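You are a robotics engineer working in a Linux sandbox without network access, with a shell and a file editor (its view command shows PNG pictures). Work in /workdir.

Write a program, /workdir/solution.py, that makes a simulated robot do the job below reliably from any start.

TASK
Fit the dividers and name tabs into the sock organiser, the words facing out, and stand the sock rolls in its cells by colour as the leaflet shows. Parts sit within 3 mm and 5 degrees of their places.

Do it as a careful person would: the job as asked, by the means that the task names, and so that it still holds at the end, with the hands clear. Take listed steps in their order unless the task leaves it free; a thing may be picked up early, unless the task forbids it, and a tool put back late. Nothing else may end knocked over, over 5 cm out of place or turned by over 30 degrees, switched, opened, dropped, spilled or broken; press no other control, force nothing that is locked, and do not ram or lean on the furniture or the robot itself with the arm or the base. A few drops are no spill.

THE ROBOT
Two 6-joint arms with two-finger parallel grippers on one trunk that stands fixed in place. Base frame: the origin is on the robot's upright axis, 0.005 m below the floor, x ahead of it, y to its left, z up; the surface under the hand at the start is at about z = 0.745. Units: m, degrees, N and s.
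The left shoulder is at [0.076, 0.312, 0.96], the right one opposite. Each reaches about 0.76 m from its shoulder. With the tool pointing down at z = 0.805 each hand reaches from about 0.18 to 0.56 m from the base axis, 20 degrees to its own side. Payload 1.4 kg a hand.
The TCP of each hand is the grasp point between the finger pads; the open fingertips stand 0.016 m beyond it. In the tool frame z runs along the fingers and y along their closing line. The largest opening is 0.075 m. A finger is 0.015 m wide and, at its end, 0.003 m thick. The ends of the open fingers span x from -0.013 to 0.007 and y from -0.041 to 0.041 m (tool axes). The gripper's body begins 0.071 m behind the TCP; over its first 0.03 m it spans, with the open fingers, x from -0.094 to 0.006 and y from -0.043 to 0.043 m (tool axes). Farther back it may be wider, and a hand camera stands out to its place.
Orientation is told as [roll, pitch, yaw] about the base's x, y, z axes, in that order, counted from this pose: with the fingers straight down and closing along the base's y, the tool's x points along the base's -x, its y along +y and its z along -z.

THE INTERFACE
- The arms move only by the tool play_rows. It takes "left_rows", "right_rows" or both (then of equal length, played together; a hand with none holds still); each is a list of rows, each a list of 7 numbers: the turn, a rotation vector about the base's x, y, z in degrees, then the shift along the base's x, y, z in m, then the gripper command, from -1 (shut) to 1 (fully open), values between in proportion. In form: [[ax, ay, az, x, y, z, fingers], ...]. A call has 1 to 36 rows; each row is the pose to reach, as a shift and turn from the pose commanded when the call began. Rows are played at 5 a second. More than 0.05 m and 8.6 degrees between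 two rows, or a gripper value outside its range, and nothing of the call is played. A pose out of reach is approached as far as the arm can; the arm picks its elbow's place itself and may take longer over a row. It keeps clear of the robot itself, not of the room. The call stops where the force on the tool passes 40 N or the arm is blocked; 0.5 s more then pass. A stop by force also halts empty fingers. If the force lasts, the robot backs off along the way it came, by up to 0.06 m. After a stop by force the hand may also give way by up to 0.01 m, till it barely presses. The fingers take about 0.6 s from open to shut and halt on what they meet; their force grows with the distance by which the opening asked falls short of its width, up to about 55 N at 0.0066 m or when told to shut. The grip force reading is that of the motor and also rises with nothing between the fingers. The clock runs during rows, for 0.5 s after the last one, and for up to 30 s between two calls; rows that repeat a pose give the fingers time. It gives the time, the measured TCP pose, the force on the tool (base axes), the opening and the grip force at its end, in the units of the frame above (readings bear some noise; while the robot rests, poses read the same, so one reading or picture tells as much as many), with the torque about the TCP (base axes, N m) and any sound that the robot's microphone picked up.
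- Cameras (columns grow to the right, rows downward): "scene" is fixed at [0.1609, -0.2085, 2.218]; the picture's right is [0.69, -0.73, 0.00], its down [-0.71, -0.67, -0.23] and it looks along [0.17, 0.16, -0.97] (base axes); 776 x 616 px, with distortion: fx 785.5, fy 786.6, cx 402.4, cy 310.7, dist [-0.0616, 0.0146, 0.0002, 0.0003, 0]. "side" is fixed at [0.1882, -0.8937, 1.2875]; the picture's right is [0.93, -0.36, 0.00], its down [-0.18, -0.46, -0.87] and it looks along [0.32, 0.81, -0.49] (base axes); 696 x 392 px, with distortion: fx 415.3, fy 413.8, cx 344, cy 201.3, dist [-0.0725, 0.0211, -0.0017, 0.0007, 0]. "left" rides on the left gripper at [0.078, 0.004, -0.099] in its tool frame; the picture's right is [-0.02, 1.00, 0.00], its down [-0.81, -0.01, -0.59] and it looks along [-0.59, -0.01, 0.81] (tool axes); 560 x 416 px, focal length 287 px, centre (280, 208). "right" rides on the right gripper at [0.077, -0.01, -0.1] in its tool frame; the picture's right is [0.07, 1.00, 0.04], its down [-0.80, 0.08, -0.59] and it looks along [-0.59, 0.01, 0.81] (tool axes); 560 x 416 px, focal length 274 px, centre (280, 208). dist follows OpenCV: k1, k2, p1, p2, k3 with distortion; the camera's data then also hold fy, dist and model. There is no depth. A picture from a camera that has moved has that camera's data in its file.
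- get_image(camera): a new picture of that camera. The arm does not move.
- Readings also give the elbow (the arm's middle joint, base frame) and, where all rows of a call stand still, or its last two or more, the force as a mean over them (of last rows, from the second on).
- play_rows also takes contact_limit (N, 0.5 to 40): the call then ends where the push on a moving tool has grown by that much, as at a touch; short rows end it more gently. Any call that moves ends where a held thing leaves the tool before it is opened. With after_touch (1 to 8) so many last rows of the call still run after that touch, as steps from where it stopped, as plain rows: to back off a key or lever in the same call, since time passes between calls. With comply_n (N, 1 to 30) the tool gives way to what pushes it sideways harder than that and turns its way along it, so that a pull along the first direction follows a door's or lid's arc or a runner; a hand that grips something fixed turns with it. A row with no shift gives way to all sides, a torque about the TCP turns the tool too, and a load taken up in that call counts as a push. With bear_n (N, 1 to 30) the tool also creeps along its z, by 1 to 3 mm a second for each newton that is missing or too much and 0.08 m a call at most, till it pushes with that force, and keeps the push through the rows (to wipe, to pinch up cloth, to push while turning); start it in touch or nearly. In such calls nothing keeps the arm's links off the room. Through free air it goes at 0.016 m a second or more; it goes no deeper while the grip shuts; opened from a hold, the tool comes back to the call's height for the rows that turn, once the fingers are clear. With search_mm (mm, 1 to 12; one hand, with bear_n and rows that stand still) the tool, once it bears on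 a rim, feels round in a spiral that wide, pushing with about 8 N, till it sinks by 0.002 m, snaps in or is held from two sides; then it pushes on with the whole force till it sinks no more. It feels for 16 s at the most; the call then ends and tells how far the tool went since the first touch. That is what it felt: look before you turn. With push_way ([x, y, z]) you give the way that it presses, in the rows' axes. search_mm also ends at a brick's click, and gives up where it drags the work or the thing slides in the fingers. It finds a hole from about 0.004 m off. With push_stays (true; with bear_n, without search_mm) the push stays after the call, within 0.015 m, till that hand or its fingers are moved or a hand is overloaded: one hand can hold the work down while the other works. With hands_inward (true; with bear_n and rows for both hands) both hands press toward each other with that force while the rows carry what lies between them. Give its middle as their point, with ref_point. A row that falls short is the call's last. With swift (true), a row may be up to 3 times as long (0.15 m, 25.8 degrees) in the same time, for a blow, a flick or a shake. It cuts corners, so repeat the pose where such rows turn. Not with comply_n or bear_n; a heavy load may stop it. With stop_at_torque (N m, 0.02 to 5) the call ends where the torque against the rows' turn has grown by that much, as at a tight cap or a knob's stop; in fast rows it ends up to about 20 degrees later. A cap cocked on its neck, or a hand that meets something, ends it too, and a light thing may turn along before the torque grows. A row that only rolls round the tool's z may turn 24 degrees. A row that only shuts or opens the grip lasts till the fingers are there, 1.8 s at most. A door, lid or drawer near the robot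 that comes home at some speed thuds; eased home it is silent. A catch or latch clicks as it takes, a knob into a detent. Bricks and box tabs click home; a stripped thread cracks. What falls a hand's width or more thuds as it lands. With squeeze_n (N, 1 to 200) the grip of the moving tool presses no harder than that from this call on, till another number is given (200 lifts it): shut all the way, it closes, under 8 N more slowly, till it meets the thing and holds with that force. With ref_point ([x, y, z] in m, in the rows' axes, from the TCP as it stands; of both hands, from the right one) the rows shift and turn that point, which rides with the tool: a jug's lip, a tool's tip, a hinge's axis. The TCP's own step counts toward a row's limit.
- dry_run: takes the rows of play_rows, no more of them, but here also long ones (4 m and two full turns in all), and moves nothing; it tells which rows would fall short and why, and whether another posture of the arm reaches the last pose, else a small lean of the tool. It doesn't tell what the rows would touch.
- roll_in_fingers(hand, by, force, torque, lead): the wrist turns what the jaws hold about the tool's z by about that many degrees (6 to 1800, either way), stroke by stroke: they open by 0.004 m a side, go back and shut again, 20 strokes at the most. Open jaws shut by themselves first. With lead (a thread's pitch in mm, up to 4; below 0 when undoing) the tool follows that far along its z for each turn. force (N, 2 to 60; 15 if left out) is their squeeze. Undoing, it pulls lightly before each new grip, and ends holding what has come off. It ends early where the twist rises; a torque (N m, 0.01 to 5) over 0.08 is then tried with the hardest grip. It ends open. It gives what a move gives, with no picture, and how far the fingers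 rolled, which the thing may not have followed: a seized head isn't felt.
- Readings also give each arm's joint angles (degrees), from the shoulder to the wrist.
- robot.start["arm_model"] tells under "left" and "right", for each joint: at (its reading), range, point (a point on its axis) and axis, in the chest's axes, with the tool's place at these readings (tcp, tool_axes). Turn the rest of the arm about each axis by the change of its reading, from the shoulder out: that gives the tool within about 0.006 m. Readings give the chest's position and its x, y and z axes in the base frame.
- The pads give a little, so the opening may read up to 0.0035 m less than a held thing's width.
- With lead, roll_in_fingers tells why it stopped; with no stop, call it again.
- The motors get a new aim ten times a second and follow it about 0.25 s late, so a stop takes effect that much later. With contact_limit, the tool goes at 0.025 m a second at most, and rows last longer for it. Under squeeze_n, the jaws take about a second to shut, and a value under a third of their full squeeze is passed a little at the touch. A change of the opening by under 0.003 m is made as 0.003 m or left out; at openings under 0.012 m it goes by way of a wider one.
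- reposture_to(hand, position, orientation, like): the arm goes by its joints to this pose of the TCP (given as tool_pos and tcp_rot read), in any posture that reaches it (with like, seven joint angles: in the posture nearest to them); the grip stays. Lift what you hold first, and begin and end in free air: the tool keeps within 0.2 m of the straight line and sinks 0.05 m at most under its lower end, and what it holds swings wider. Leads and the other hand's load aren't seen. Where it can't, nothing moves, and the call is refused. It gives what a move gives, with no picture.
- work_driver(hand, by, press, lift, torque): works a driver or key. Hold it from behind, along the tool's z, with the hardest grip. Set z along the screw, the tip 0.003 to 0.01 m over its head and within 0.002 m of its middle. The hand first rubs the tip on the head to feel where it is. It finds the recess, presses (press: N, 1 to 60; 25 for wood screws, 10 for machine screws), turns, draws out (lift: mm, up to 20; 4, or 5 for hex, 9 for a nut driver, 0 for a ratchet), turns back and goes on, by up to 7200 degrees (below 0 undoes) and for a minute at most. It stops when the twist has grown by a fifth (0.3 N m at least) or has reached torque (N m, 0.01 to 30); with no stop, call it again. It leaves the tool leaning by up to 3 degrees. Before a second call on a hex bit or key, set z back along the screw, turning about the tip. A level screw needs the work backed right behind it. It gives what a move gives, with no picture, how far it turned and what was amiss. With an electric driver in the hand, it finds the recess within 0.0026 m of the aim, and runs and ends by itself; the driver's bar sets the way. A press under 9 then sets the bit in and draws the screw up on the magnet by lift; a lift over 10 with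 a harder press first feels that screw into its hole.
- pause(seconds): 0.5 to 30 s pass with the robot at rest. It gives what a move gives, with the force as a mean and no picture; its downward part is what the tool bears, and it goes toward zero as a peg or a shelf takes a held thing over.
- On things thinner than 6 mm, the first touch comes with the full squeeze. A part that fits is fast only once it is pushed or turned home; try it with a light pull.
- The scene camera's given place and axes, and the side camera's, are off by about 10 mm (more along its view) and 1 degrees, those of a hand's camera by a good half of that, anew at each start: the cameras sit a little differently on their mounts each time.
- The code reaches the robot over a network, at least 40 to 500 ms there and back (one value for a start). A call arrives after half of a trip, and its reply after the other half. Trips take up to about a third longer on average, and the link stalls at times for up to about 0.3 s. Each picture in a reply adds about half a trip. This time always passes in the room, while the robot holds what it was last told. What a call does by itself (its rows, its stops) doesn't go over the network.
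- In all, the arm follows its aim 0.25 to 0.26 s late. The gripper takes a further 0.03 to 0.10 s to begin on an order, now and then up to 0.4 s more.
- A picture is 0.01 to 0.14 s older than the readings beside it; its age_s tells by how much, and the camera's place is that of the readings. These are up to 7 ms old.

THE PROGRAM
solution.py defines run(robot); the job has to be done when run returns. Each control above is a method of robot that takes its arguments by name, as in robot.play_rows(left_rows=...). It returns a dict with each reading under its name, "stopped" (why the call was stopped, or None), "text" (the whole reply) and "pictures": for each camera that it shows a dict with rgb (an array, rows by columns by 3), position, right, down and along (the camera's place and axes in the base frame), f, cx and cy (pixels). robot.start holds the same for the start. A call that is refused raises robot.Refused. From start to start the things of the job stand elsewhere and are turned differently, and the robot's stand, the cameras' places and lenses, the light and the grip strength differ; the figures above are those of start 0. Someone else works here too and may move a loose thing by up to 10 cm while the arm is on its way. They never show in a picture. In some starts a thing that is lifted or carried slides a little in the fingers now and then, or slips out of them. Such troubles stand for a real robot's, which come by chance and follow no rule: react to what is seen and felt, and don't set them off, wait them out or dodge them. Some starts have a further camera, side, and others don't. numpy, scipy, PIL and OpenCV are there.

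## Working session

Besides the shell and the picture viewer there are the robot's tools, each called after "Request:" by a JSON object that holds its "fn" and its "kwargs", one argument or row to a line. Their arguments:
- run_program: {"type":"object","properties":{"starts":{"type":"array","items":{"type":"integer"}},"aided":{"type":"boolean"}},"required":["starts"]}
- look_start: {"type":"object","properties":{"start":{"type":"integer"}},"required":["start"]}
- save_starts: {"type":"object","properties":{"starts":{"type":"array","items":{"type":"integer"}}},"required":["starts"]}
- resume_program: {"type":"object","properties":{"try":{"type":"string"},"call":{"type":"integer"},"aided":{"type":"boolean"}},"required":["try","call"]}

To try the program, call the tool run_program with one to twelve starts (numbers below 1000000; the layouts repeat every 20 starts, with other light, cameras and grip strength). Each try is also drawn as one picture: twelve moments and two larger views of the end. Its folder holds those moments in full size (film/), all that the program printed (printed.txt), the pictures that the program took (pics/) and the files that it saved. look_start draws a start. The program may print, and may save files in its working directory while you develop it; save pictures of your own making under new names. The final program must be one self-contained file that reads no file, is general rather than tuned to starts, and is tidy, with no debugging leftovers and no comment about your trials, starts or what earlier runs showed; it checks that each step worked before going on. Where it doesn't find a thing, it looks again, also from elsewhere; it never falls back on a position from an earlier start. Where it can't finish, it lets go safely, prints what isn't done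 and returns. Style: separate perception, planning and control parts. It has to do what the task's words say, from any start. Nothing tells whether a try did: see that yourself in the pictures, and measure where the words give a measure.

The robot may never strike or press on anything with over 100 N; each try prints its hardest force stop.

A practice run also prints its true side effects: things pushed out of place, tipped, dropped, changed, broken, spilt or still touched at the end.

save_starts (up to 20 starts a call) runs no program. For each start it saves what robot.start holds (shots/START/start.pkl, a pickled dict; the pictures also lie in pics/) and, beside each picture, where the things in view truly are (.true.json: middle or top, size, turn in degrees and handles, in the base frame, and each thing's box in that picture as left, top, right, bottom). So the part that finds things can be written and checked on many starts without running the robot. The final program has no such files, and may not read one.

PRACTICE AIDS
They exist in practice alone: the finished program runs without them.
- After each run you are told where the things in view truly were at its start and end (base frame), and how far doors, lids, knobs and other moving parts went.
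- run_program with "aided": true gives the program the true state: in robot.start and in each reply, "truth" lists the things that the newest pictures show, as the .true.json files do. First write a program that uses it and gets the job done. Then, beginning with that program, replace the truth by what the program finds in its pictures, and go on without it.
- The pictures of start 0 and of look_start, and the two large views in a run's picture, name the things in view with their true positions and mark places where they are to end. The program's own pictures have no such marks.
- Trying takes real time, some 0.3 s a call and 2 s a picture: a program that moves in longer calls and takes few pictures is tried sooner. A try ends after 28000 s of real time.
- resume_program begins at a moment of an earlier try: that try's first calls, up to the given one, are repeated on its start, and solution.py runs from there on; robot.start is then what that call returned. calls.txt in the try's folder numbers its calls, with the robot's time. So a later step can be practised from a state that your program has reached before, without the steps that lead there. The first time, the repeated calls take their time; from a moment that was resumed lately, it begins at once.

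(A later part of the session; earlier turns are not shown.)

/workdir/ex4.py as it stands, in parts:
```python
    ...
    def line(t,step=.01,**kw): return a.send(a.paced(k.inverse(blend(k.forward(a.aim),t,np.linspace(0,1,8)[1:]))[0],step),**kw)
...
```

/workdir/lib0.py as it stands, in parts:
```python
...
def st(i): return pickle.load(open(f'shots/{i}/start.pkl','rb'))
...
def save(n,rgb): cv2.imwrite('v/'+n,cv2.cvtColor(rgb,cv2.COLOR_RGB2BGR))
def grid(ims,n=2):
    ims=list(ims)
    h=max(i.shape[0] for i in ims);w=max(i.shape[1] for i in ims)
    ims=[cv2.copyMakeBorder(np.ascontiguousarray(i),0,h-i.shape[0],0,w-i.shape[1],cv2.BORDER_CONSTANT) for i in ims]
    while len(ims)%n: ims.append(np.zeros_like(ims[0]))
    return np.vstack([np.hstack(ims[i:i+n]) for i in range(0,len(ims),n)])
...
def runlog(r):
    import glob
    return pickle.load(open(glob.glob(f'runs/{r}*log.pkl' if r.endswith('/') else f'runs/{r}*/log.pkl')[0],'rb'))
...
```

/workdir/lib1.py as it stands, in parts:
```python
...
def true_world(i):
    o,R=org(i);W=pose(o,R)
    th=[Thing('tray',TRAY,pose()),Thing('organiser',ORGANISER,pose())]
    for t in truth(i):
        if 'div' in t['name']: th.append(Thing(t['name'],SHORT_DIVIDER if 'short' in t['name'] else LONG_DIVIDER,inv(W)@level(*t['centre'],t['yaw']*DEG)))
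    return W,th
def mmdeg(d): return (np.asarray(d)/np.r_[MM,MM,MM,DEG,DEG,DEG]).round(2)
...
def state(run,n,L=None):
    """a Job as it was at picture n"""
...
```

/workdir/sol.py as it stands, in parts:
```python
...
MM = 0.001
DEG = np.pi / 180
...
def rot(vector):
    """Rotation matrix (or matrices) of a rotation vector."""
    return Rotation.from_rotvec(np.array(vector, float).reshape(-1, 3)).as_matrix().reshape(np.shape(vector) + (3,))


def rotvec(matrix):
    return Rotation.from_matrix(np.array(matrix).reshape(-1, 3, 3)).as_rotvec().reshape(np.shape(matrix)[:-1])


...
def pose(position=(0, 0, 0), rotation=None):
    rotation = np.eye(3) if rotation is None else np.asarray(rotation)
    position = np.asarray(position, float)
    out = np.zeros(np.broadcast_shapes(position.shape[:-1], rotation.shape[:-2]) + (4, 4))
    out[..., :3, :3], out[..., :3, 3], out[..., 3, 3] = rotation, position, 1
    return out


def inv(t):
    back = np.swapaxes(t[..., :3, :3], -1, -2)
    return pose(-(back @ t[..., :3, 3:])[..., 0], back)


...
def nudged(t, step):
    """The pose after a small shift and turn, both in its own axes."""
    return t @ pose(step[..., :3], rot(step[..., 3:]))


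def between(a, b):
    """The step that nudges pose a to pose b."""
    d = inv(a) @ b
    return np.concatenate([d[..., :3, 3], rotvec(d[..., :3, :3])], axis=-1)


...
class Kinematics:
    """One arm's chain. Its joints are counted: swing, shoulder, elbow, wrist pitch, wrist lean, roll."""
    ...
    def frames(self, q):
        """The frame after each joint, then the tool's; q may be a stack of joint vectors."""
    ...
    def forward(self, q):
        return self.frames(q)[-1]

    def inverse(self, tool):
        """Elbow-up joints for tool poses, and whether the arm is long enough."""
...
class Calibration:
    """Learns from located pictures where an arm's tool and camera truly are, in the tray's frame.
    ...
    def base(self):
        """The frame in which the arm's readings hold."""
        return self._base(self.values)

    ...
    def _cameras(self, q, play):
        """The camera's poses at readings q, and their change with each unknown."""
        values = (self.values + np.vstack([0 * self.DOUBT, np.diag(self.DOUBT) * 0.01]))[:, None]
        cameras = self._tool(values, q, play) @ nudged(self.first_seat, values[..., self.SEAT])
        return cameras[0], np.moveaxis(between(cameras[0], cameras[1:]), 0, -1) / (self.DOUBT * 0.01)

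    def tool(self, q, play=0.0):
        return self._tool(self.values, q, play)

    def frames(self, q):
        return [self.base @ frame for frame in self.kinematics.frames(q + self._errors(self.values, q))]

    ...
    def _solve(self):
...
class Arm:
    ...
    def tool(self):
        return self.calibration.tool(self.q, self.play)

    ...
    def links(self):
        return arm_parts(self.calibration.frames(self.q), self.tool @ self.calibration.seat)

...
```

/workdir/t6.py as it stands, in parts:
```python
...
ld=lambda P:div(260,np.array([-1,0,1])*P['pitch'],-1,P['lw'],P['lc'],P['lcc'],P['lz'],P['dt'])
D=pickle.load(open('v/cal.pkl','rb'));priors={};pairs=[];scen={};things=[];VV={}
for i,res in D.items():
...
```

View /workdir/v/a.png

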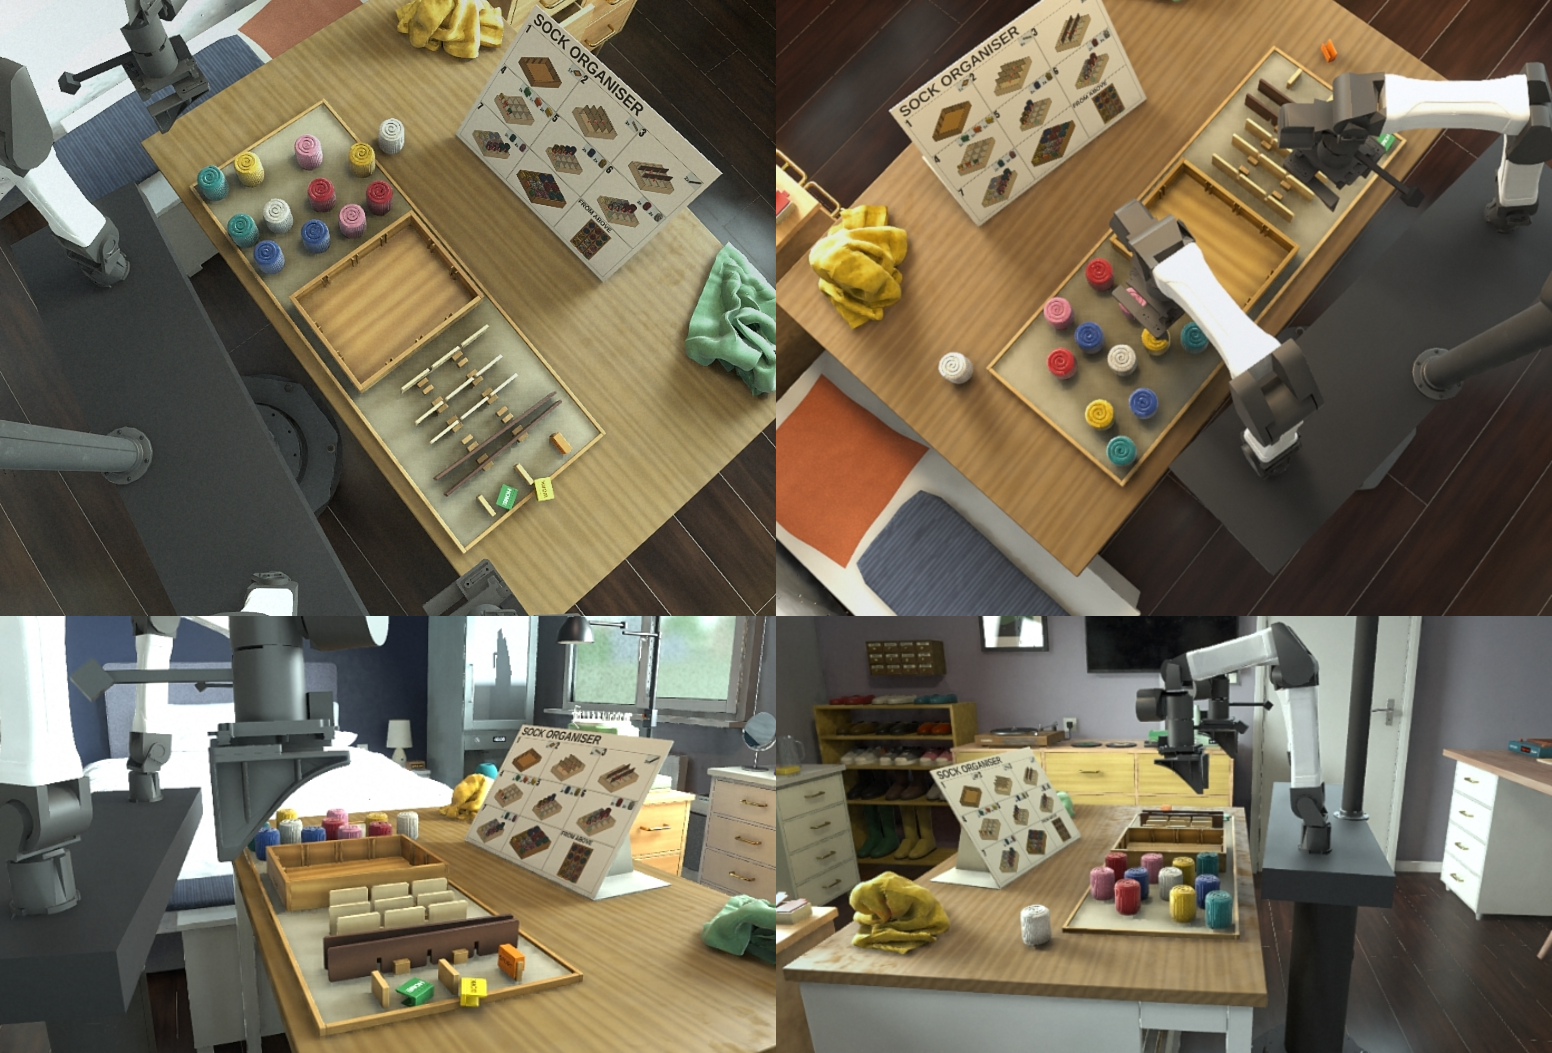

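```bash
cd /workdir && cat src/h_space.py; sed -n 60,113p src/d_models.py
```

```text
# =============================================================================
# Planning: free space, routes and places to look from
# =============================================================================

class Ground:
    """For every height, how far each spot is sideways from the things that stand higher."""

    CELL = 1.5 * MM
    CORNER, CELLS = np.array([-0.3, -0.66]), np.array([480, 880])

    def __init__(self, things):
        self.heights = np.full(self.CELLS, TABLE, np.float32)
        for thing in things:
            for piece, planes in zip(thing.shape.pieces, thing.shape.planes):
                self._raise(apply(thing.pose, piece), planes @ inv(thing.pose))

    def _raise(self, corners, planes):
        low, high = self.cell(corners.min(axis=0)), self.cell(corners.max(axis=0))
        window = tuple(slice(a, b + 1) for a, b in zip(low, high))
        spots = np.moveaxis(np.mgrid[window], 0, -1) * self.CELL + self.CORNER
        slack = 0.5 * self.CELL * np.hypot(planes[:, 0], planes[:, 1])
        upward = planes[:, 2] >= 0
        at = (slack - spots @ planes[:, :2].T - planes[:, 3]) / (planes[:, 2] + np.where(upward, 1e-6, -1e-6))
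        top, bottom = at[..., upward].min(axis=-1), at[..., ~upward].max(axis=-1)
        self.heights[window] = np.maximum(self.heights[window], np.where(top >= bottom, top, TABLE))

    def cell(self, points):
        index = np.clip(np.rint((points[..., :2] - self.CORNER) / self.CELL), 0, self.CELLS - 1).astype(int)
        return index[..., 0], index[..., 1]

    def height(self, points):
        return self.heights[self.cell(points)]

    def _layers(self):
        levels = np.rint(self.heights / MM)
        steps = np.unique(levels)
        layers = [cv2.convertScaleAbs(cv2.distanceTransform((levels < step).astype(np.uint8), cv2.DIST_L2, 5), alpha=4)
                  for step in steps]
        return steps * MM, np.array(layers + [np.full_like(layers[0], 255)])

    def clearance(self, points, headroom):
        """Each point's sideways distance from whatever comes within the headroom below it."""
        steps, layers = self._layers
        return layers[(np.searchsorted(steps, points[..., 2] - headroom), *self.cell(points))] * (self.CELL / 4)

    def open_to(self, eyes, target):
        """Which of the eyes have a free line of sight to a point."""
        along = target + unit(eyes - target)[..., None, :] * np.arange(3, 150, 2)[:, None] * MM
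        return np.all(self.height(along) < along[..., 2], axis=-1)


@functools.cache
def finger_points():
    """Points on both shut fingers, close together near their ends, and the way that each goes as they open."""
    fine, coarse = FINGERS[1].skin(0.004), FINGERS[1].skin(0.009)
    one = np.concatenate([fine[fine[:, 2] > -0.02], coarse[coarse[:, 2] <= -0.02]])
    return np.concatenate([one, one * (1, -1, 1)]), np.repeat([Y / 2, -Y / 2], len(one), axis=0)


def body_points(seat):
    """Points on the palm and the camera, in the tool's axes."""
    housing = lattice([-14, 0, 14], [-14, 0, 14], [-25, -12, 1, 14]) * MM
    return np.concatenate([PALM.skin(0.018), apply(seat, housing), np.linspace((0, 0, -0.12), seat[:3, 3], 8)])


def arm_balls(frames):
    """Centres of balls of 55 mm radius that together cover an arm and its hand."""
    at = [frame[..., :3, 3] for frame in frames]
    forearm, motor = (frames[2] @ (0.06, 0, 0.06, 1))[..., :3], (frames[3] @ (0.07, 0, -0.074, 1))[..., :3]
    links = [np.linspace(a, b, n, axis=-2) for a, b, n in ((at[1], at[2], 6), (forearm, at[3], 5), (at[4], motor, 2))]
    hand = np.array([(-50, 0, -150), (55, 0, -110), (-70, 25, -75), (-70, -25, -75), (-10, 25, -35), (-10, -25, -35)]) * MM
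    return np.concatenate(links + [carried(frames[6], hand)], axis=-2)


def to_shelf(points):
    """How far points in the base frame are from the shelf that carries the arms."""
    low, high = SHELF.bounds[0]
    return np.maximum(low - points, points - high).max(axis=-1)


class Space:
    """The room that one arm has among the things, the robot's shelf and the other arm.

    The leaflet and other things stand beyond the tray, so the tool passes FRONT only straight toward a part.
    Parts may be unfound or moved, so hands cruise above the height of the tallest.
    """

    LEAST_ROOM = 2.5 * DEG
    FRONT = 0.2

    def __init__(self, calibration, ground, others=np.zeros((0, 3))):
        self.calibration, self.ground, self.others = calibration, ground, cKDTree(others)
        self.cruise = 0.078 + 2.5 * calibration.doubt

    def finger_clearance(self, tools, opening, headroom=1.5 * MM):
        shut, outward = finger_points()
        return self.ground.clearance(carried(tools, shut + np.multiply.outer(opening, outward)), headroom).min(axis=-1)

    def body_clearance(self, tools, headroom=1.5 * MM):
        """The palm's and the camera's least distance from anything, less an allowance for their rough shapes."""
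        points = carried(tools, body_points(self.calibration.seat))
        by_base = apply(inv(self.calibration.base), points)
        to_stem = np.hypot(*np.moveaxis(by_base[..., :2] - self.calibration.kinematics.foot[:2], -1, 0)) - 0.06
        to_front = np.maximum(tools[..., 0, 3:], self.FRONT + 0.02) + 0.05 - points[..., 0]
        around = [self.ground.clearance(points, headroom + 5 * MM), to_shelf(by_base) - 6 * MM, to_stem - 6 * MM, to_front]
        return np.min(around, axis=(0, -1)) - 4 * MM

    def arm_clearance(self, q, load=np.zeros((0, 3))):
        """The least distance of this arm, and of its load's points, from the other arm."""
        frames = self.calibration.frames(q)
        balls = np.concatenate([arm_balls(frames), carried(frames[6], load[::8])], axis=-2)
        return self.others.query(balls)[0].min(axis=-1) - 0.115

    def clearance(self, q, opening, load=np.zeros((0, 3)), headroom=10 * MM):
        tools = self.calibration.tool(q)
        of_load = self.ground.clearance(carried(tools, load), headroom).min(axis=-1, initial=1.0)
        return np.min([self.finger_clearance(tools, opening, headroom), self.body_clearance(tools, headroom), of_load,
                       self.arm_clearance(q, load), self.FRONT + 0.035 - tools[..., 0, 3]], axis=0)

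    def gate(self, tool):
        """The pose from which a tool goes straight out to one beyond the front, or None if there is no need."""
        if tool[0, 3] < self.FRONT + 0.01:
            return None
        inward = (apply(self.calibration.base, self.calibration.kinematics.foot) - tool[:3, 3]) * (1, 1, 0)
        return shifted(tool, inward / inward[0] * (self.FRONT - tool[0, 3]) + 0.015 * Z)

    def lowest(self, tools, load=np.zeros((0, 3))):
        """The height of the lowest point of an open hand and of its load."""
        shut, outward = finger_points()
        points = np.concatenate([(shut + WIDEST * outward)[::9], body_points(self.calibration.seat)[::3], load[::3]])
        return carried(tools, points)[..., 2].min(axis=-1)

    def is_easy(self, q):
        """Which postures keep well away from the joints' limits and from the robot's trunk."""
        kinematics = self.calibration.kinematics
        outward = q[:, 0] * np.sign(kinematics.foot[1])
        over_shelf = np.all(to_shelf(arm_balls(kinematics.frames(q))[:, 6:13]) > 0.04, axis=1)
        return (kinematics.room(q) > self.LEAST_ROOM) & (q[:, 1] > -25 * DEG) & (outward > -78 * DEG) & over_shelf

    def _toll(self, a, b, ends, opening, load):
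        """What it costs that the straight way between two postures is tight or low; less is asked near the route's ends."""
        q = np.linspace(a, b, int(np.abs(b - a).max() / DEG / 1.5) + 2)
        tools = self.calibration.tool(q)
        distances, angles = gap(ends[:, None], tools)
        aside = np.linalg.norm(tools[:, :2, 3] - ends[:, None, :2, 3], axis=-1) + 0.05 * angles
        wanted = np.minimum((self.lowest(ends, load)[:, None] + aside - 0.01).min(axis=0), self.cruise)
        share = np.clip((distances + 0.1 * angles).min(axis=0) / 0.05, 0, 1)
        q, margin = q[share > 0.25], share[share > 0.25] * 0.016
        safety = (self.clearance(q, opening, load, margin[:, None]) / margin).min() if len(q) else 1
        return 6 * max(1 - safety, 0) + 100 * max((wanted - self.lowest(tools, load)).max(), 0) if safety > 0.3 else np.inf

    def _waypoints(self, start, goal):
        lifts = lattice([0, 0.03, 0.07], [0], [0.015, 0.045, 0.09])
        lifted, room = self.calibration.joints(shifted(self.calibration.tool(np.array([start, goal]))[:, None], lifts))
        raises = np.radians([(0, -up, fold, (up - fold) / 2, 0, 0) for up, fold in ((4, 0), (8, 0), (4, -10), (14, 2), (25, 10))])
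        raised = np.linspace(start, goal, 3)[:, None] + raises
        aloft = [q * (1, 0, 0, 0, 0, 1) + np.radians([0, 5, -15, -20, 0, 0]) for q in (start, goal)]
        q = np.concatenate([lifted[room > 0], *raised, aloft, np.linspace(start, goal, 30) + CHANCE.normal(size=(30, 6)) * 15 * DEG])
        return q[self.is_easy(q)]

    def route(self, start, goal, opening, load):
        """Joint vectors that lead freely to the goal, or None. Links between waypoints are checked only as they are needed."""
        if self.arm_clearance(goal, load) < 0:
            return None
        ends, between_them = self.calibration.tool(np.array([start, goal])), self._waypoints(start, goal)
        nodes = np.vstack([start, goal, between_them[self.clearance(between_them, opening, load) > 2 * MM]])
        costs = np.abs(nodes[:, None] - nodes).max(axis=-1) + 0.15
        checked, best = set(), (np.inf, None)
        while len(checked) < (150 if best[1] is None else 25):
            totals, previous = dijkstra(costs, indices=1, return_predecessors=True)
            if totals[0] >= best[0] - 0.1:
                break
            path = [0]
            while path[-1] != 1:
                path.append(previous[path[-1]])
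            for a, b in zip(path, path[1:]):
                if frozenset((a, b)) not in checked:
                    checked.add(frozenset((a, b)))
                    costs[[a, b], [b, a]] += self._toll(nodes[a], nodes[b], ends, opening, load)
            best = min(best, (costs[path[:-1], path[1:]].sum(), nodes[path[1:]]), key=lambda option: option[0])
        return best[1]

    def viewpoints(self, target, distances, count=3000):
        """Postures, and their cameras' poses, that show a point in the free part of the picture."""
        rise, around = np.arcsin(CHANCE.uniform(0.45, 1, count)), CHANCE.uniform(0, 2 * np.pi, count)
        turns = (rot(around[:, None] * Z) @ rot(-(np.pi / 2 + rise)[:, None] * Y)
                 @ rot(CHANCE.uniform(0, 2 * np.pi, (count, 1)) * Z))
        cameras = pose(target - turns[:, :, 2] * CHANCE.uniform(*distances, (count, 1)), turns @ rot(-CHANCE.uniform(14, 22, (count, 1)) * DEG * X))
        tools = cameras @ inv(self.calibration.seat)
        q, room = self.calibration.joints(tools)
        usable = (room > 2 * self.LEAST_ROOM) & self.is_easy(q) & (abs(q[:, 4]) < 55 * DEG)
        usable &= (self.lowest(tools) > self.cruise) & self.ground.open_to(cameras[:, :3, 3], target)
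        return q[usable], cameras[usable]

    def first_clear(self, q, opening, margin):
        """The first of the postures that keeps this far from everything."""
        for first in range(0, len(q), 40):
            batch = q[first:first + 40]
            clear = self.clearance(batch, opening, headroom=margin) > margin
            if clear.any():
                return batch[clear.argmax()]
        return None


    """Whether a point lies within a thing's bounds, as seen from above."""
    return np.all(np.abs(apply(inv(thing.pose), point))[:2] < thing.shape.corners.max(axis=0)[:2] + margin)


def spiral_marks():
    """Points on a roll's ends, and the way that its winding runs there."""
    turns = rot(np.arange(40)[:, None] * np.pi / 20 * Z)
    points = carried(pose(rotation=turns), lattice([6, 9, 12, 15], [0], [-31, 31]) * MM).reshape(-1, 3)
    return points, unit(np.cross(Z, points))


def letter_marks(side, heights):
    """Points on one of a tab's faces, and the way that the upright strokes of a word would run there."""
    points = lattice(np.arange(-12, 13), [side * 7.3], heights) * MM
    return points, np.tile(Z, (len(points), 1))


SPIRAL = spiral_marks()
BLANK = tuple(map(np.concatenate, zip(letter_marks(-1, np.arange(6, 11)), letter_marks(1, np.arange(-3, 11)))))


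def finger_shape(side):
    """A finger in the tool's axes with its pad at y = 0."""
    sections = [(16, -4, 6.5, 2.8), (1, -19, 7.5, 4.3), (-9, -27.5, 7.5, 6), (-24, -41.5, 8, 11), (-40, -63, 8, 18),
                (-51, -93, 9, 22), (-71, -94, 10, 26)]
    rings = np.array([[(x, side * y, z) for x in (back, front) for y in (0, thick)] for z, back, front, thick in sections])
    return Shape([np.concatenate(pair) * MM for pair in zip(rings, rings[1:])], rough=True)


WIDEST = 0.075
FINGERS = {side: finger_shape(side) for side in (-1, 1)}
PALM = Shape([block((-94, 10), (-46, 46), (-95, -71)), block((-95, -70), (-18, 18), (-132, -95)),
              Drum(31, 110, 28, 104).corners[::4] + (-0.044, 0, -0.15)], rough=True)
LENS = Shape([block((-13, 13), (-13, 13), (-24, 2))], rough=True)
SHELF = Shape([block((-100, 163), (-425, 425), (825, 893))], rough=True)


def hand_parts(tool, opening):
    return [Thing("finger", FINGERS[s], tool @ pose(Y * s * opening / 2)) for s in (-1, 1)] + [Thing("palm", PALM, tool)]


def arm_parts(frames, camera):
    """Rough bodies of an arm's links and of its camera, from the frames of its joints."""
    def limb(a, b, radius):
        ball = unit(np.array([p for p in itertools.product((-1, 0, 1), repeat=3) if any(p)])) * radius
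        return np.concatenate([a + ball, b + ball])

    at = [f[:3, 3] for f in frames]
    limbs = [limb(at[0] - 0.05 * Z, at[1], 0.05), limb(at[1], at[2], 0.05), limb(at[2], apply(frames[2], (0.06, 0, 0.06)), 0.05),
             limb(apply(frames[2], (0.06, 0, 0.06)), at[3], 0.042), limb(at[3], apply(frames[3], (0.07, 0, -0.074)), 0.048),
             limb(apply(frames[6], (-0.03, 0, -0.13)), camera[:3, 3], 0.007)]
    return [Thing("arm", Shape(limbs, rough=True), pose()), Thing("camera", LENS, camera)]
```

```bash
cd /workdir && awk '/look 164 /,/look 181 /' runs/020_start149/printed.txt | cut -c1-170; python3 - <<'E'
from lib1 import *
s=st(9);print(np.array(s['arm_model']['left']['range']).tolist());k=Kinematics(s,'left');print((k.limits/DEG).round().tolist(),k.links.round(4).tolist())
E
```

```text
      look 164 left 0.56 281 [  0.57 111.04   0.55 169.82] [-0.25  0.22 -0.35  0.06  0.01 -0.07]
      track 0 2.7 0.65 [  0.55 101.11] [ 0.48 -0.33  0.13  0.11  0.03  0.02]
      track 1 1.7 0.67 [  0.56 103.57] [ 0.59  2.32 -0.31  4.34 -0.42  0.97]
   settle 1 [ 0.  -1.4] [-0.3 -0.3  0.8]
   stage [ 1.  -0.4] [-0.4, 0.5, 1.8]
   stage [ 1.  -1.2] [-1.3, 0.7, 1.7]
   settle 1 [ 0.7 -0.6] [-0.2 -0.4  0.9]
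   shut 0.0499 17.9 [0.3 0.6]
      look 166 left 0.62 685 [  0.65 313.49   0.61 371.79] [-0.99  1.76  4.17 -0.25 -0.25 -0.04]
      look 167 right 0.55 379 [  0.56  65.46   0.55 313.3 ] [-0.49  0.07  0.45 -0.   -0.03 -0.05]
      track 0 5.0 0.65 [  0.63 123.87   0.48  26.53] [ 0.19 -0.07  0.75  0.79  0.27  0.02]
      track 1 3.1 0.66 [  0.62 123.21   0.52  29.04] [-0.32 -0.05  1.67  0.82  0.47  0.04]
   load True [ 3.85  2.21 -2.39 -1.02 -0.08 -0.16] 0.0499
   leave [ 0.29  6.29 70.    0.  ]
   settle 2 [ 0.6 -0.2] [-0.1 -0.2  0.9]
      look 168 left 0.64 720 [  0.69 369.28   0.6  350.99] [-0.49  1.62  1.84 -0.08 -0.09  0.11]
      look 169 right 0.55 374 [  0.56  66.94   0.54 306.75] [-0.37 -0.02  0.33 -0.02 -0.03 -0.05]
      track 0 3.9 0.62 [  0.56 110.72   0.47  24.73] [ 2.57  1.61  0.47 -0.19  0.81 -0.04]
      track 1 2.2 0.63 [  0.58 113.63   0.46  23.7 ] [ 3.14  1.79 -0.26 -0.44  0.61 -0.23]
   load True [-0.4  -0.62 -0.57  0.21 -0.76 -0.08] 0.0499
   leave [ 0.32  1.77 70.    0.  ]
   settle 0 [ 0.8 -0.9] [-0.1 -0.2  0.9]
   stage [ 0.8 -2.2] [3.7, -1.8, 0.0]
   stage [ 1.6 -3.6] [-6.0, 2.7, -1.4]
   stage [ 1.5 -3.9] [1.2, -0.3, 0.4]
   stage [ 0.8 -0.6] [0.1, -0.4, 0.1]
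   stage [ 0.5 -2.8] [-8.5, 5.4, -0.6]
   stage [ 1.4 -0.5] [-0.9, 0.5, 0.1]
   settle 1 [ 0.6 -0.5] [-0.2 -0.1  1. ]
      look 170 left 0.66 687 [  0.7  309.46   0.64 377.06] [-1.96  1.08 -0.14  0.01  0.1  -0.01]
      look 171 right 0.56 379 [  0.57  71.08   0.55 307.45] [-0.37 -0.1   0.33 -0.02 -0.01 -0.03]
      track 0 4.2 0.62 [ 0.51 86.44  0.61 37.82] [ 2.73  1.33  0.01 -0.01  0.01  0.13]
      track 1 2.1 0.6 [ 0.5  85.55  0.6  35.94] [ 2.01 -1.91  3.   -6.99  2.2   0.08]
   placed True [ 2.73  1.33  0.01 -0.01  0.01  0.13]
== blue sock roll in row 1 of the left column t 943.6 1.01 cpu 203
plan blue sock roll 2.11 floor 3.55 left hand [103.  68.  39.] [100.  67.  39.] costs [0.34 0.31] open [70. 70.] tilt [0. 0.] drop 0
      look 173 left 0.66 676 [  0.7  304.36   0.63 371.36] [-0.55  2.06  2.72 -0.14 -0.17  0.07]
      track 0 2.1 0.62 [ 0.51 84.99] [ 0.14 -0.13 -0.12 -0.02  0.01  0.06]
      track 1 1.4 0.63 [ 0.54 90.36] [ 0.87 -0.73 -0.53 -1.09 -1.16  4.99]
   settle 1 [ 0.9 -1.8] [-0.1 -0.   1.4]
   stage [1.  2.4] [-3.5, 1.5, 0.9]
   stage [ 0.6 -0.7] [-6.1, 2.8, 1.1]
   settle 0 [ 0.6 -0.7] [-0.1 -0.   1.4]
   shut 0.0497 17.8 [ 0.2 -2.1]
      look 174 left 0.62 665 [  0.65 305.33   0.59 360.13] [-0.14  2.06  1.85 -0.03 -0.09  0.11]
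      look 175 right 0.56 394 [  0.56  38.21   0.56 356.11] [ 0.62 -0.53 -0.33 -0.05 -0.    0.19]
      track 0 4.5 0.65 [  0.63 120.93   0.44  21.01] [ 0.08 -0.17 -1.22 -0.29 -0.04  0.  ]
      track 1 2.9 0.65 [  0.63 121.62   0.47  22.77] [ 0.39 -0.14 -1.77 -0.32 -0.1   0.01]
   load True [ 2.42  0.94  1.31  0.3   0.05 -0.14] 0.0497
   leave [ 1.94  2.58 59.    3.  ]
   settle 2 [0.3 1.6] [-0.1 -0.1  1.7]
      look 177 left 0.63 715 [  0.69 368.76   0.59 346.59] [-0.55  2.31  2.49 -0.04 -0.11  0.05]
      look 178 right 0.56 395 [  0.57  37.86   0.56 357.62] [ 0.5  -0.59 -0.31 -0.05 -0.01  0.17]
      track 0 3.7 0.62 [  0.59 113.27   0.39  19.09] [ 1.84  0.6   0.95 -0.32  0.28 -0.06]
      track 1 2.8 0.64 [  0.62 118.83   0.49  23.29] [ 2.72  0.62 -0.43 -0.29  0.02 -0.08]
   load True [ 1.2   0.71 -1.18  0.28 -0.26 -0.05] 0.0497
   leave [ 1.55  2.41 56.    0.  ]
   settle 4 [0.6 1.4] [-0.3 -0.7  2.1]
   stage [ 0.7 -1.2] [10.9, -5.8, 0.2]
   stage [1.8 0.3] [-6.6, 3.2, -1.5]
   stage [ 1.9 -1.6] [11.1, -6.5, -1.2]
   stage [1.4 1. ] [6.4, -3.4, 0.7]
   stage [ 1.5 -0.1] [3.6, -1.8, 1.5]
   stage [ 0.7 -0.4] [1.5, -1.4, 1.4]
   settle 0 [ 0.7 -0.4] [-0.3 -0.7  2.1]
      look 180 left 0.64 668 [  0.68 319.58   0.6  348.68] [-1.73  1.84  2.93 -0.14 -0.15 -0.07]
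      look 181 right 0.57 404 [  0.59  51.43   0.56 352.58] [ 0.5  -0.52 -0.32 -0.05 -0.03  0.14]
[[-148.0, 173.0], [-88.0, 118.0], [0.0, 0.0], [2.0, 175.0], [-88.0, 88.0], [2.0, 178.0], [-118.0, 118.0]]
[[-173.0, 148.0], [-88.0, 118.0], [-88.0, 85.0], [-178.0, -2.0], [-88.0, 88.0], [-118.0, 118.0]] [[0.02, 0.0, 0.0409], [0.0001, 0.0, 0.264], [0.245, 0.0, 0.0601], [0.0, 0.0, -0.074], [0.0, 0.0, 0.0], [-0.044, 0.0, -0.1664]]
```

```bash
cd /workdir && cat > t70.py <<'E'
from lib1 import *
import sys,glob
np.set_printoptions(linewidth=200,suppress=True)
rows=[]
for r in sys.argv[1:]:
    L=runlog(r+'/');n=len(L)-1
    job=state(r,min(n,140),L)
    for a in job.crew.arms:
        c=a.calibration;idx=[k for k,e in enumerate(L) if e.get('side')==a.side and e['share']>.5 and e['count']>150]
        E=[L[k] for k in idx];q=np.array([e['q'] for e in E]);cam=c._cameras(q,np.array([e['play'] for e in E]))[0];seen=np.array([e['pose'] for e in E])
        w=(seen-cam)[:,:3,3]/MM;tr=rotvec(seen[:,:3,:3]@np.swapaxes(cam[:,:3,:3],1,2))/DEG;last=None
        for k,qq,ww,t,s in zip(idx,q,w,tr,seen):
            if np.linalg.norm(ww)>2.8 and (last is None or abs(qq-last).max()>5*DEG):
                last=qq;print(r[9:],a.side[0],k,(qq/DEG).round(),'w',ww.round(1),t.round(1),'cam',(s[:3,3]/MM).round(),round(L[k]['count']))
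E
python3 t70.py 020_start149 020_start150 020_start142 020_start158 020_start148 020_start120 | cut -c1-140
```

```text
149 l 166 [ -27.   59.  -53.  -10.    1. -108.] w [-3.8 -1.1 -1.8] [ 0.   0.2 -0.2] cam [163. 114. 256.] 685
149 l 430 [-28.  62. -51.  -8.  -2.  83.] w [-2.8 -0.6  0.6] [-0.1 -0.  -0.1] cam [-34. -64. 226.] 362
149 r 66 [ 27.  71. -60. -25.  41.  60.] w [ 1.7 -2.3 -1.2] [-0.1  0.3 -0.1] cam [  81. -141.  119.] 506
149 r 100 [ -1.  68. -53. -15.   4.  93.] w [ 0.5 -2.6 -1. ] [-0.   0.2 -0.2] cam [  92. -467.  174.] 628
149 r 141 [-13.  68. -52. -13.   2. -12.] w [ 0.3 -3.7 -1.7] [-0.1  0.2 -0.5] cam [ -73. -406.  172.] 394
150 l 105 [-43.  58. -59. -35. -35. -94.] w [-5.2  4.7 -1.5] [-0.3  0.2  0.2] cam [ 130. -180.  246.] 632
150 l 126 [-31.  58. -37. -20. -54.  86.] w [-3.3  2.6 -0. ] [-0.2  0.1 -0. ] cam [ -10. -169.  296.] 831
150 l 139 [-33.  69. -49. -44. -52. 106.] w [-6.3  4.5 -0.7] [-0.   0.2  0.1] cam [  35. -223.  261.] 618
150 l 228 [ -32.   53.  -45.  -15.   -7. -102.] w [-3.9  3.1 -1.7] [-0.1  0.2  0.3] cam [164.  -2. 236.] 560
150 l 325 [-43.  59. -46. -16.  26. -91.] w [-3.5  2.4 -0.8] [-0.1  0.1  0.1] cam [123. -60. 269.] 552
150 r 461 [  23.   69.  -61.  -17.   41. -101.] w [-2.6 -4.  -1. ] [-0.   0.  -0.2] cam [ 92. -79. 274.] 341
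150 r 681 [  23.   67.  -55.  -25.   40. -108.] w [-3.2 -1.3 -0.3] [-0.   0.3 -0.1] cam [106. -73. 270.] 383
142 l 152 [-15.  54. -44. -14.  -0. 102.] w [-5.3 -3.  -1.4] [ 0.1  0.  -0.2] cam [ 92. -13. 249.] 467
142 l 161 [ -25.   54.  -42.  -15.   -0. -108.] w [-2.8 -0.6 -1.5] [ 0.   0.3 -0.1] cam [155. 132. 239.] 699
```

```bash
cd /workdir && ls runs | tr '\n' ' '; cat > t71.py <<'E'
# collect calibration data with the joints taken from the told camera pose
from lib1 import *
import sys,pickle
def told(e):
    p=e['picture'];return pose(p["position"],rot(rotvec(np.array([p["right"],p["down"],p["along"]]).T)))
D={}
for r in sys.argv[1:]:
    try: L=runlog(r+'/')
    except Exception as x: print(r,x);continue
    job=state(r,30,L)
    for a in job.crew.arms:
        c=a.calibration;idx=[k for k,e in enumerate(L) if e.get('side')==a.side and e['share']>.47 and e['count']>100];E=[L[k] for k in idx]
        q=np.array([e['q'] for e in E]);T=np.array([told(e) for e in E]);K=a.kinematics
        seat=nudged(c.first_seat,np.median(between(K.forward(q)@c.first_seat,T),0));q2=K.inverse(T@inv(seat))[0]
        D[r,a.side]=dict(K=K,foot=c.first_foot,seat=c.first_seat,q0=q,q=q2,play=np.array([e['play'] for e in E]),seen=np.array([e['pose'] for e in E]),cov=np.array([e['cov'] for e in E]),idx=np.array(idx))
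pickle.dump(D,open('v/cal.pkl','wb'))
E
python3 t71.py 020_start149 020_start150 020_start142 020_start158 020_start148 020_start120 019_start121 019_start123 019_start124 019_start131 019_start127; cat > t72.py <<'E'
from lib1 import *
import pickle
D=pickle.load(open('v/cal.pkl','rb'));ims=[]
for (r,s),d in D.items():
    c=Calibration(d['K'],pose(),d['seat']);c.first_foot=d['foot']
    c.pictures=[(q,p,x,np.linalg.inv(v+c.SCATTER)) for q,p,x,v in zip(d['q'],d['play'],d['seen'],d['cov'])];c._solve();c._solve()
    cam=c._cameras(d['q'],d['play'])[0];w=(d['seen']-cam)[:,:3,3]/MM;F=c.frames(d['q']);rad=F[0][:,:3,0];tan=F[0][:,:3,1]
    reach=((F[6][:,:3,3]-F[0][:,:3,3])*rad).sum(1)
    im=np.full((200,270,3),255,np.uint8);cv2.line(im,(0,80),(270,80),(0,0,0))
    for v,col in(((w*rad).sum(1),(255,0,0)),((w*tan).sum(1),(0,160,0)),(w[:,2],(0,0,255))):
        for x,y in zip(reach,v): cv2.circle(im,(int(x*400),int(80-y*15)),2,col,-1)
    cv2.putText(im,r[9:]+s[0],(3,14),0,.5,(0,0,0));ims.append(im)
save('a.png',grid(ims,6))
E
python3 t72.py
```

```text
002_start1 003_start0 004_start1 004_start11 004_start4 004_start7 005_start4 006_start4 007_start1 008_start10 008_start2 009_start10 009_start13 009_start15 009_start17 009_start18 009_start2 011_start2 012_start10 012_start13 012_start15 012_start2 013_start10 013_start13 013_start15 013_start17 013_start18 013_start2 014_start17 016_start0 016_start1 016_start2 016_start3 017_start17 017_start2 018_start100 018_start101 018_start103 018_start104 018_start105 018_start106 018_start107 018_start108 019_start120 019_start121 019_start123 019_start124 019_start127 019_start131 020_start120 020_start142 020_start148 020_start149 020_start150 020_start158 
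```

View /workdir/v/a.png

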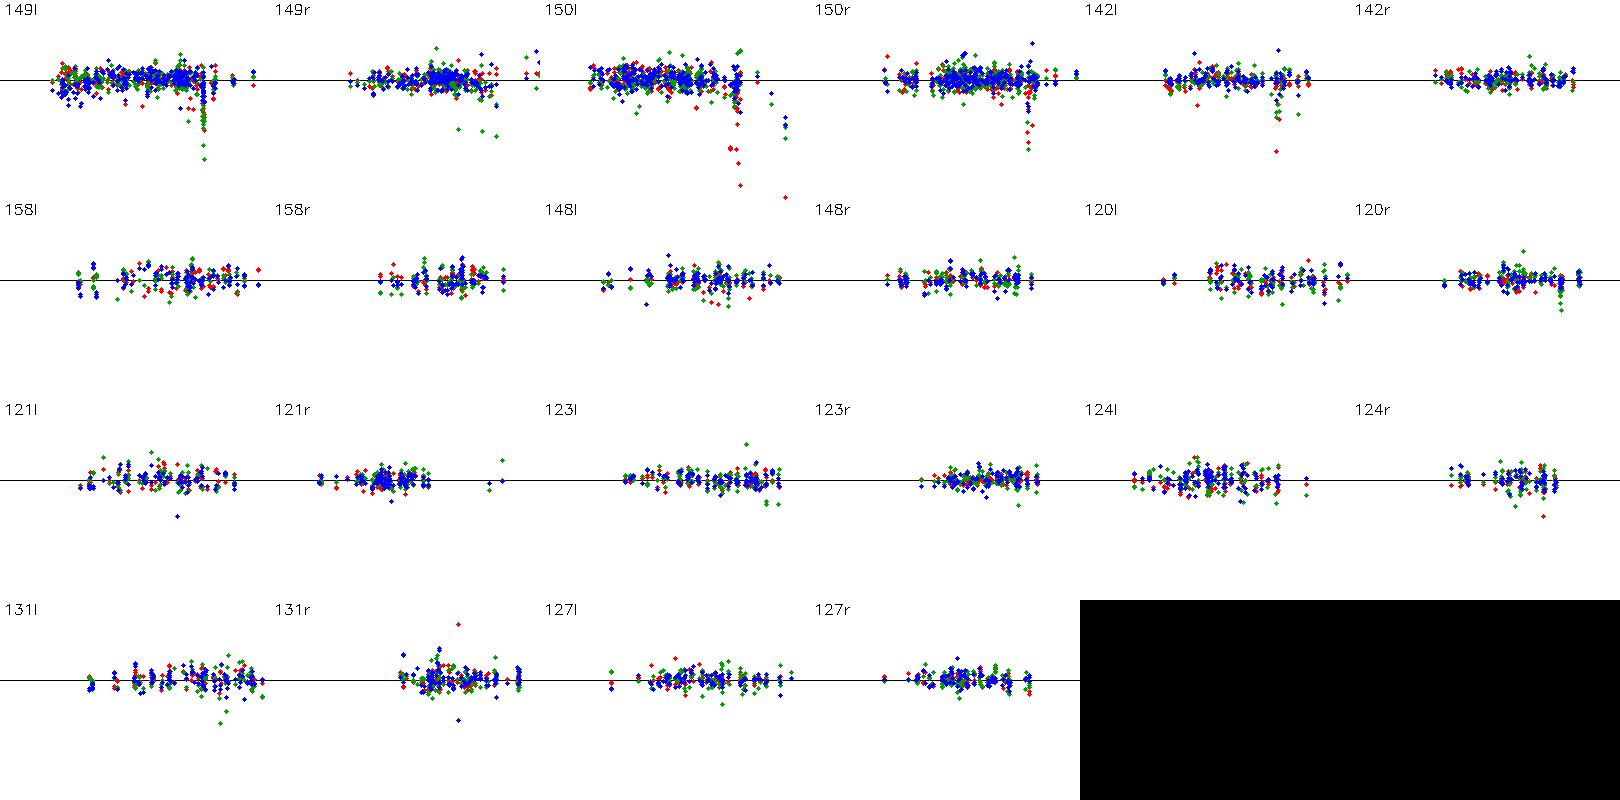

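Request:
{"fn": "save_starts", "kwargs": {
  "starts": [149,150,142,158,148,120,121,123,124,131,127]
}}

```text
shots/149: start.pkl, pics/000_scene.true.json, pics/000_right.true.json, pics/000_left.true.json, pics/000_side.true.json
shots/150: start.pkl, pics/000_scene.true.json, pics/000_right.true.json, pics/000_left.true.json, pics/000_side.true.json
shots/142: start.pkl, pics/000_scene.true.json, pics/000_right.true.json, pics/000_left.true.json, pics/000_side.true.json
shots/158: start.pkl, pics/000_scene.true.json, pics/000_right.true.json, pics/000_left.true.json, pics/000_side.true.json
shots/148: start.pkl, pics/000_scene.true.json, pics/000_right.true.json, pics/000_left.true.json, pics/000_side.true.json
shots/120: start.pkl, pics/000_scene.true.json, pics/000_right.true.json, pics/000_left.true.json, pics/000_side.true.json
shots/121: start.pkl, pics/000_scene.true.json, pics/000_right.true.json, pics/000_left.true.json, pics/000_side.true.json
shots/123: start.pkl, pics/000_scene.true.json, pics/000_right.true.json, pics/000_left.true.json, pics/000_side.true.json
shots/124: start.pkl, pics/000_scene.true.json, pics/000_right.true.json, pics/000_left.true.json, pics/000_side.true.json
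shots/131: start.pkl, pics/000_scene.true.json, pics/000_right.true.json, pics/000_left.true.json, pics/000_side.true.json
shots/127: start.pkl, pics/000_scene.true.json, pics/000_right.true.json, pics/000_left.true.json, pics/000_side.true.json
```

```bash
cd /workdir && cat > t73.py <<'E'
from lib1 import *
import pickle
D=pickle.load(open('v/cal.pkl','rb'));ims=[]
for (r,s),d in D.items():
    W,_=true_world(int(r[9:]))
    c=Calibration(d['K'],pose(),d['seat']);c.first_foot=d['foot']
    c.pictures=[(q,p,x,np.linalg.inv(v+c.SCATTER)) for q,p,x,v in zip(d['q'],d['play'],d['seen'],d['cov'])];c._solve();c._solve()
    read=d['K'].forward(d['q']);model=(W@c.tool(d['q'],d['play'])-read)[:,:3,3]/MM;true=(W@d['seen']@inv(c.seat)-read)[:,:3,3]/MM
    print(r[9:],s[0],'foot',mmdeg(between(inv(W)@pose(d['K'].foot),c.base@pose(d['K'].foot))),'zero',(c.values[c.ZERO]/DEG).round(1))
    im=np.full((200,270,3),255,np.uint8)
    for k in range(0,50,10): cv2.line(im,(0,200-k*5),(270,200-k*5),(200,200,200));cv2.line(im,(k*5,0),(k*5,200),(200,200,200))
    for x,y in zip(np.linalg.norm(model,axis=1),np.linalg.norm(true,axis=1)): cv2.circle(im,(int(x*5),int(200-y*5)),1,(255,0,0),-1)
    cv2.putText(im,r[9:]+s[0],(3,14),0,.5,(0,0,0));ims.append(im)
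save('a.png',grid(ims,6))
E
python3 t73.py
```

```text
149 l foot [13.87  2.45 -3.1   0.1  -0.95  0.31] zero [ 0.   0.1  0.1  3.2 -1.1  1.7]
149 r foot [-9.9   3.78  0.27  0.12 -0.54  1.08] zero [ 0.  -0.2 -0.  -2.7 -2.7  3.9]
150 l foot [19.76 -1.15 -3.05 -0.09 -1.03 -0.63] zero [-0.   0.   0.6  4.2  2.4  0.9]
150 r foot [ 8.49  2.2  -1.47 -0.04 -1.4   0.3 ] zero [ 0.   0.5  0.3  1.7 -1.   1.8]
142 l foot [15.9  -1.72 -2.97  0.01 -1.07  0.34] zero [ 0.   0.3  0.3  3.6 -0.2 -1.1]
142 r foot [-6.79  0.52  0.59 -0.08 -0.62  0.13] zero [ 0.  -0.1  0.2 -1.9  0.4  4.1]
158 l foot [ 8.05 -0.38 -2.2  -0.19 -0.81 -0.2 ] zero [-0.   0.1  0.1  1.8  0.8 -0.4]
158 r foot [ 8.56  2.73 -0.41 -0.14 -1.07 -0.12] zero [-0.   0.3  0.2  1.6  0.4  2.1]
148 l foot [17.87  1.61 -3.69  0.02 -0.53 -0.19] zero [-0.  -0.5  0.2  4.   0.6  1.9]
148 r foot [ 3.92  6.23 -1.35 -0.   -0.56  0.03] zero [-0.  -0.3  0.2  1.3 -1.7  1.3]
120 l foot [ 8.17 -1.08 -0.47 -0.04 -1.44  0.06] zero [ 0.   0.5  0.6  1.4 -0.1 -1.4]
120 r foot [-7.41 -4.34  0.54 -0.1  -0.54  0.05] zero [ 0.  -0.1  0.1 -2.   1.1 -2. ]
121 l foot [ 9.09 -0.99  0.15 -0.01 -1.08 -0.51] zero [ 0.   0.2  0.7  0.5  0.5 -2.9]
121 r foot [ 2.05  5.16 -1.04 -0.01 -0.77 -0.42] zero [ 0.   0.3  0.   0.9 -0.3  2.3]
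123 l foot [ 4.46 -2.01 -2.63  0.07 -1.14  0.78] zero [-0.   0.3 -0.1  1.6 -1.4 -0.5]
123 r foot [ 4.11 -3.77 -0.08 -0.16 -1.74  0.23] zero [-0.   0.7  0.8 -0.8  0.9  1.3]
124 l foot [11.36  0.86 -0.93  0.18 -0.66  0.12] zero [ 0.  -0.2  0.4  2.3 -0.1  1.8]
124 r foot [ 6.88 -0.27 -3.98  0.06 -1.29  0.11] zero [-0.   0.  -0.   1.5  0.1 -0. ]
131 l foot [-8.66 -0.99 -0.65  0.29 -0.89  1.03] zero [ 0.   0.  -0.3 -1.3 -2.2  0.8]
131 r foot [-9.43  1.6  -0.28 -0.12 -1.04  0.58] zero [-0.  -0.1  0.4 -3.  -1.   4.5]
127 l foot [-4.   -2.17  1.72  0.03 -0.94  0.03] zero [-0.  -0.1  0.6 -1.9  0.4 -1.9]
127 r foot [ 9.44 -0.19 -1.4   0.08 -1.25  0.13] zero [-0.   0.4  0.1  1.8 -0.1  1. ]
```

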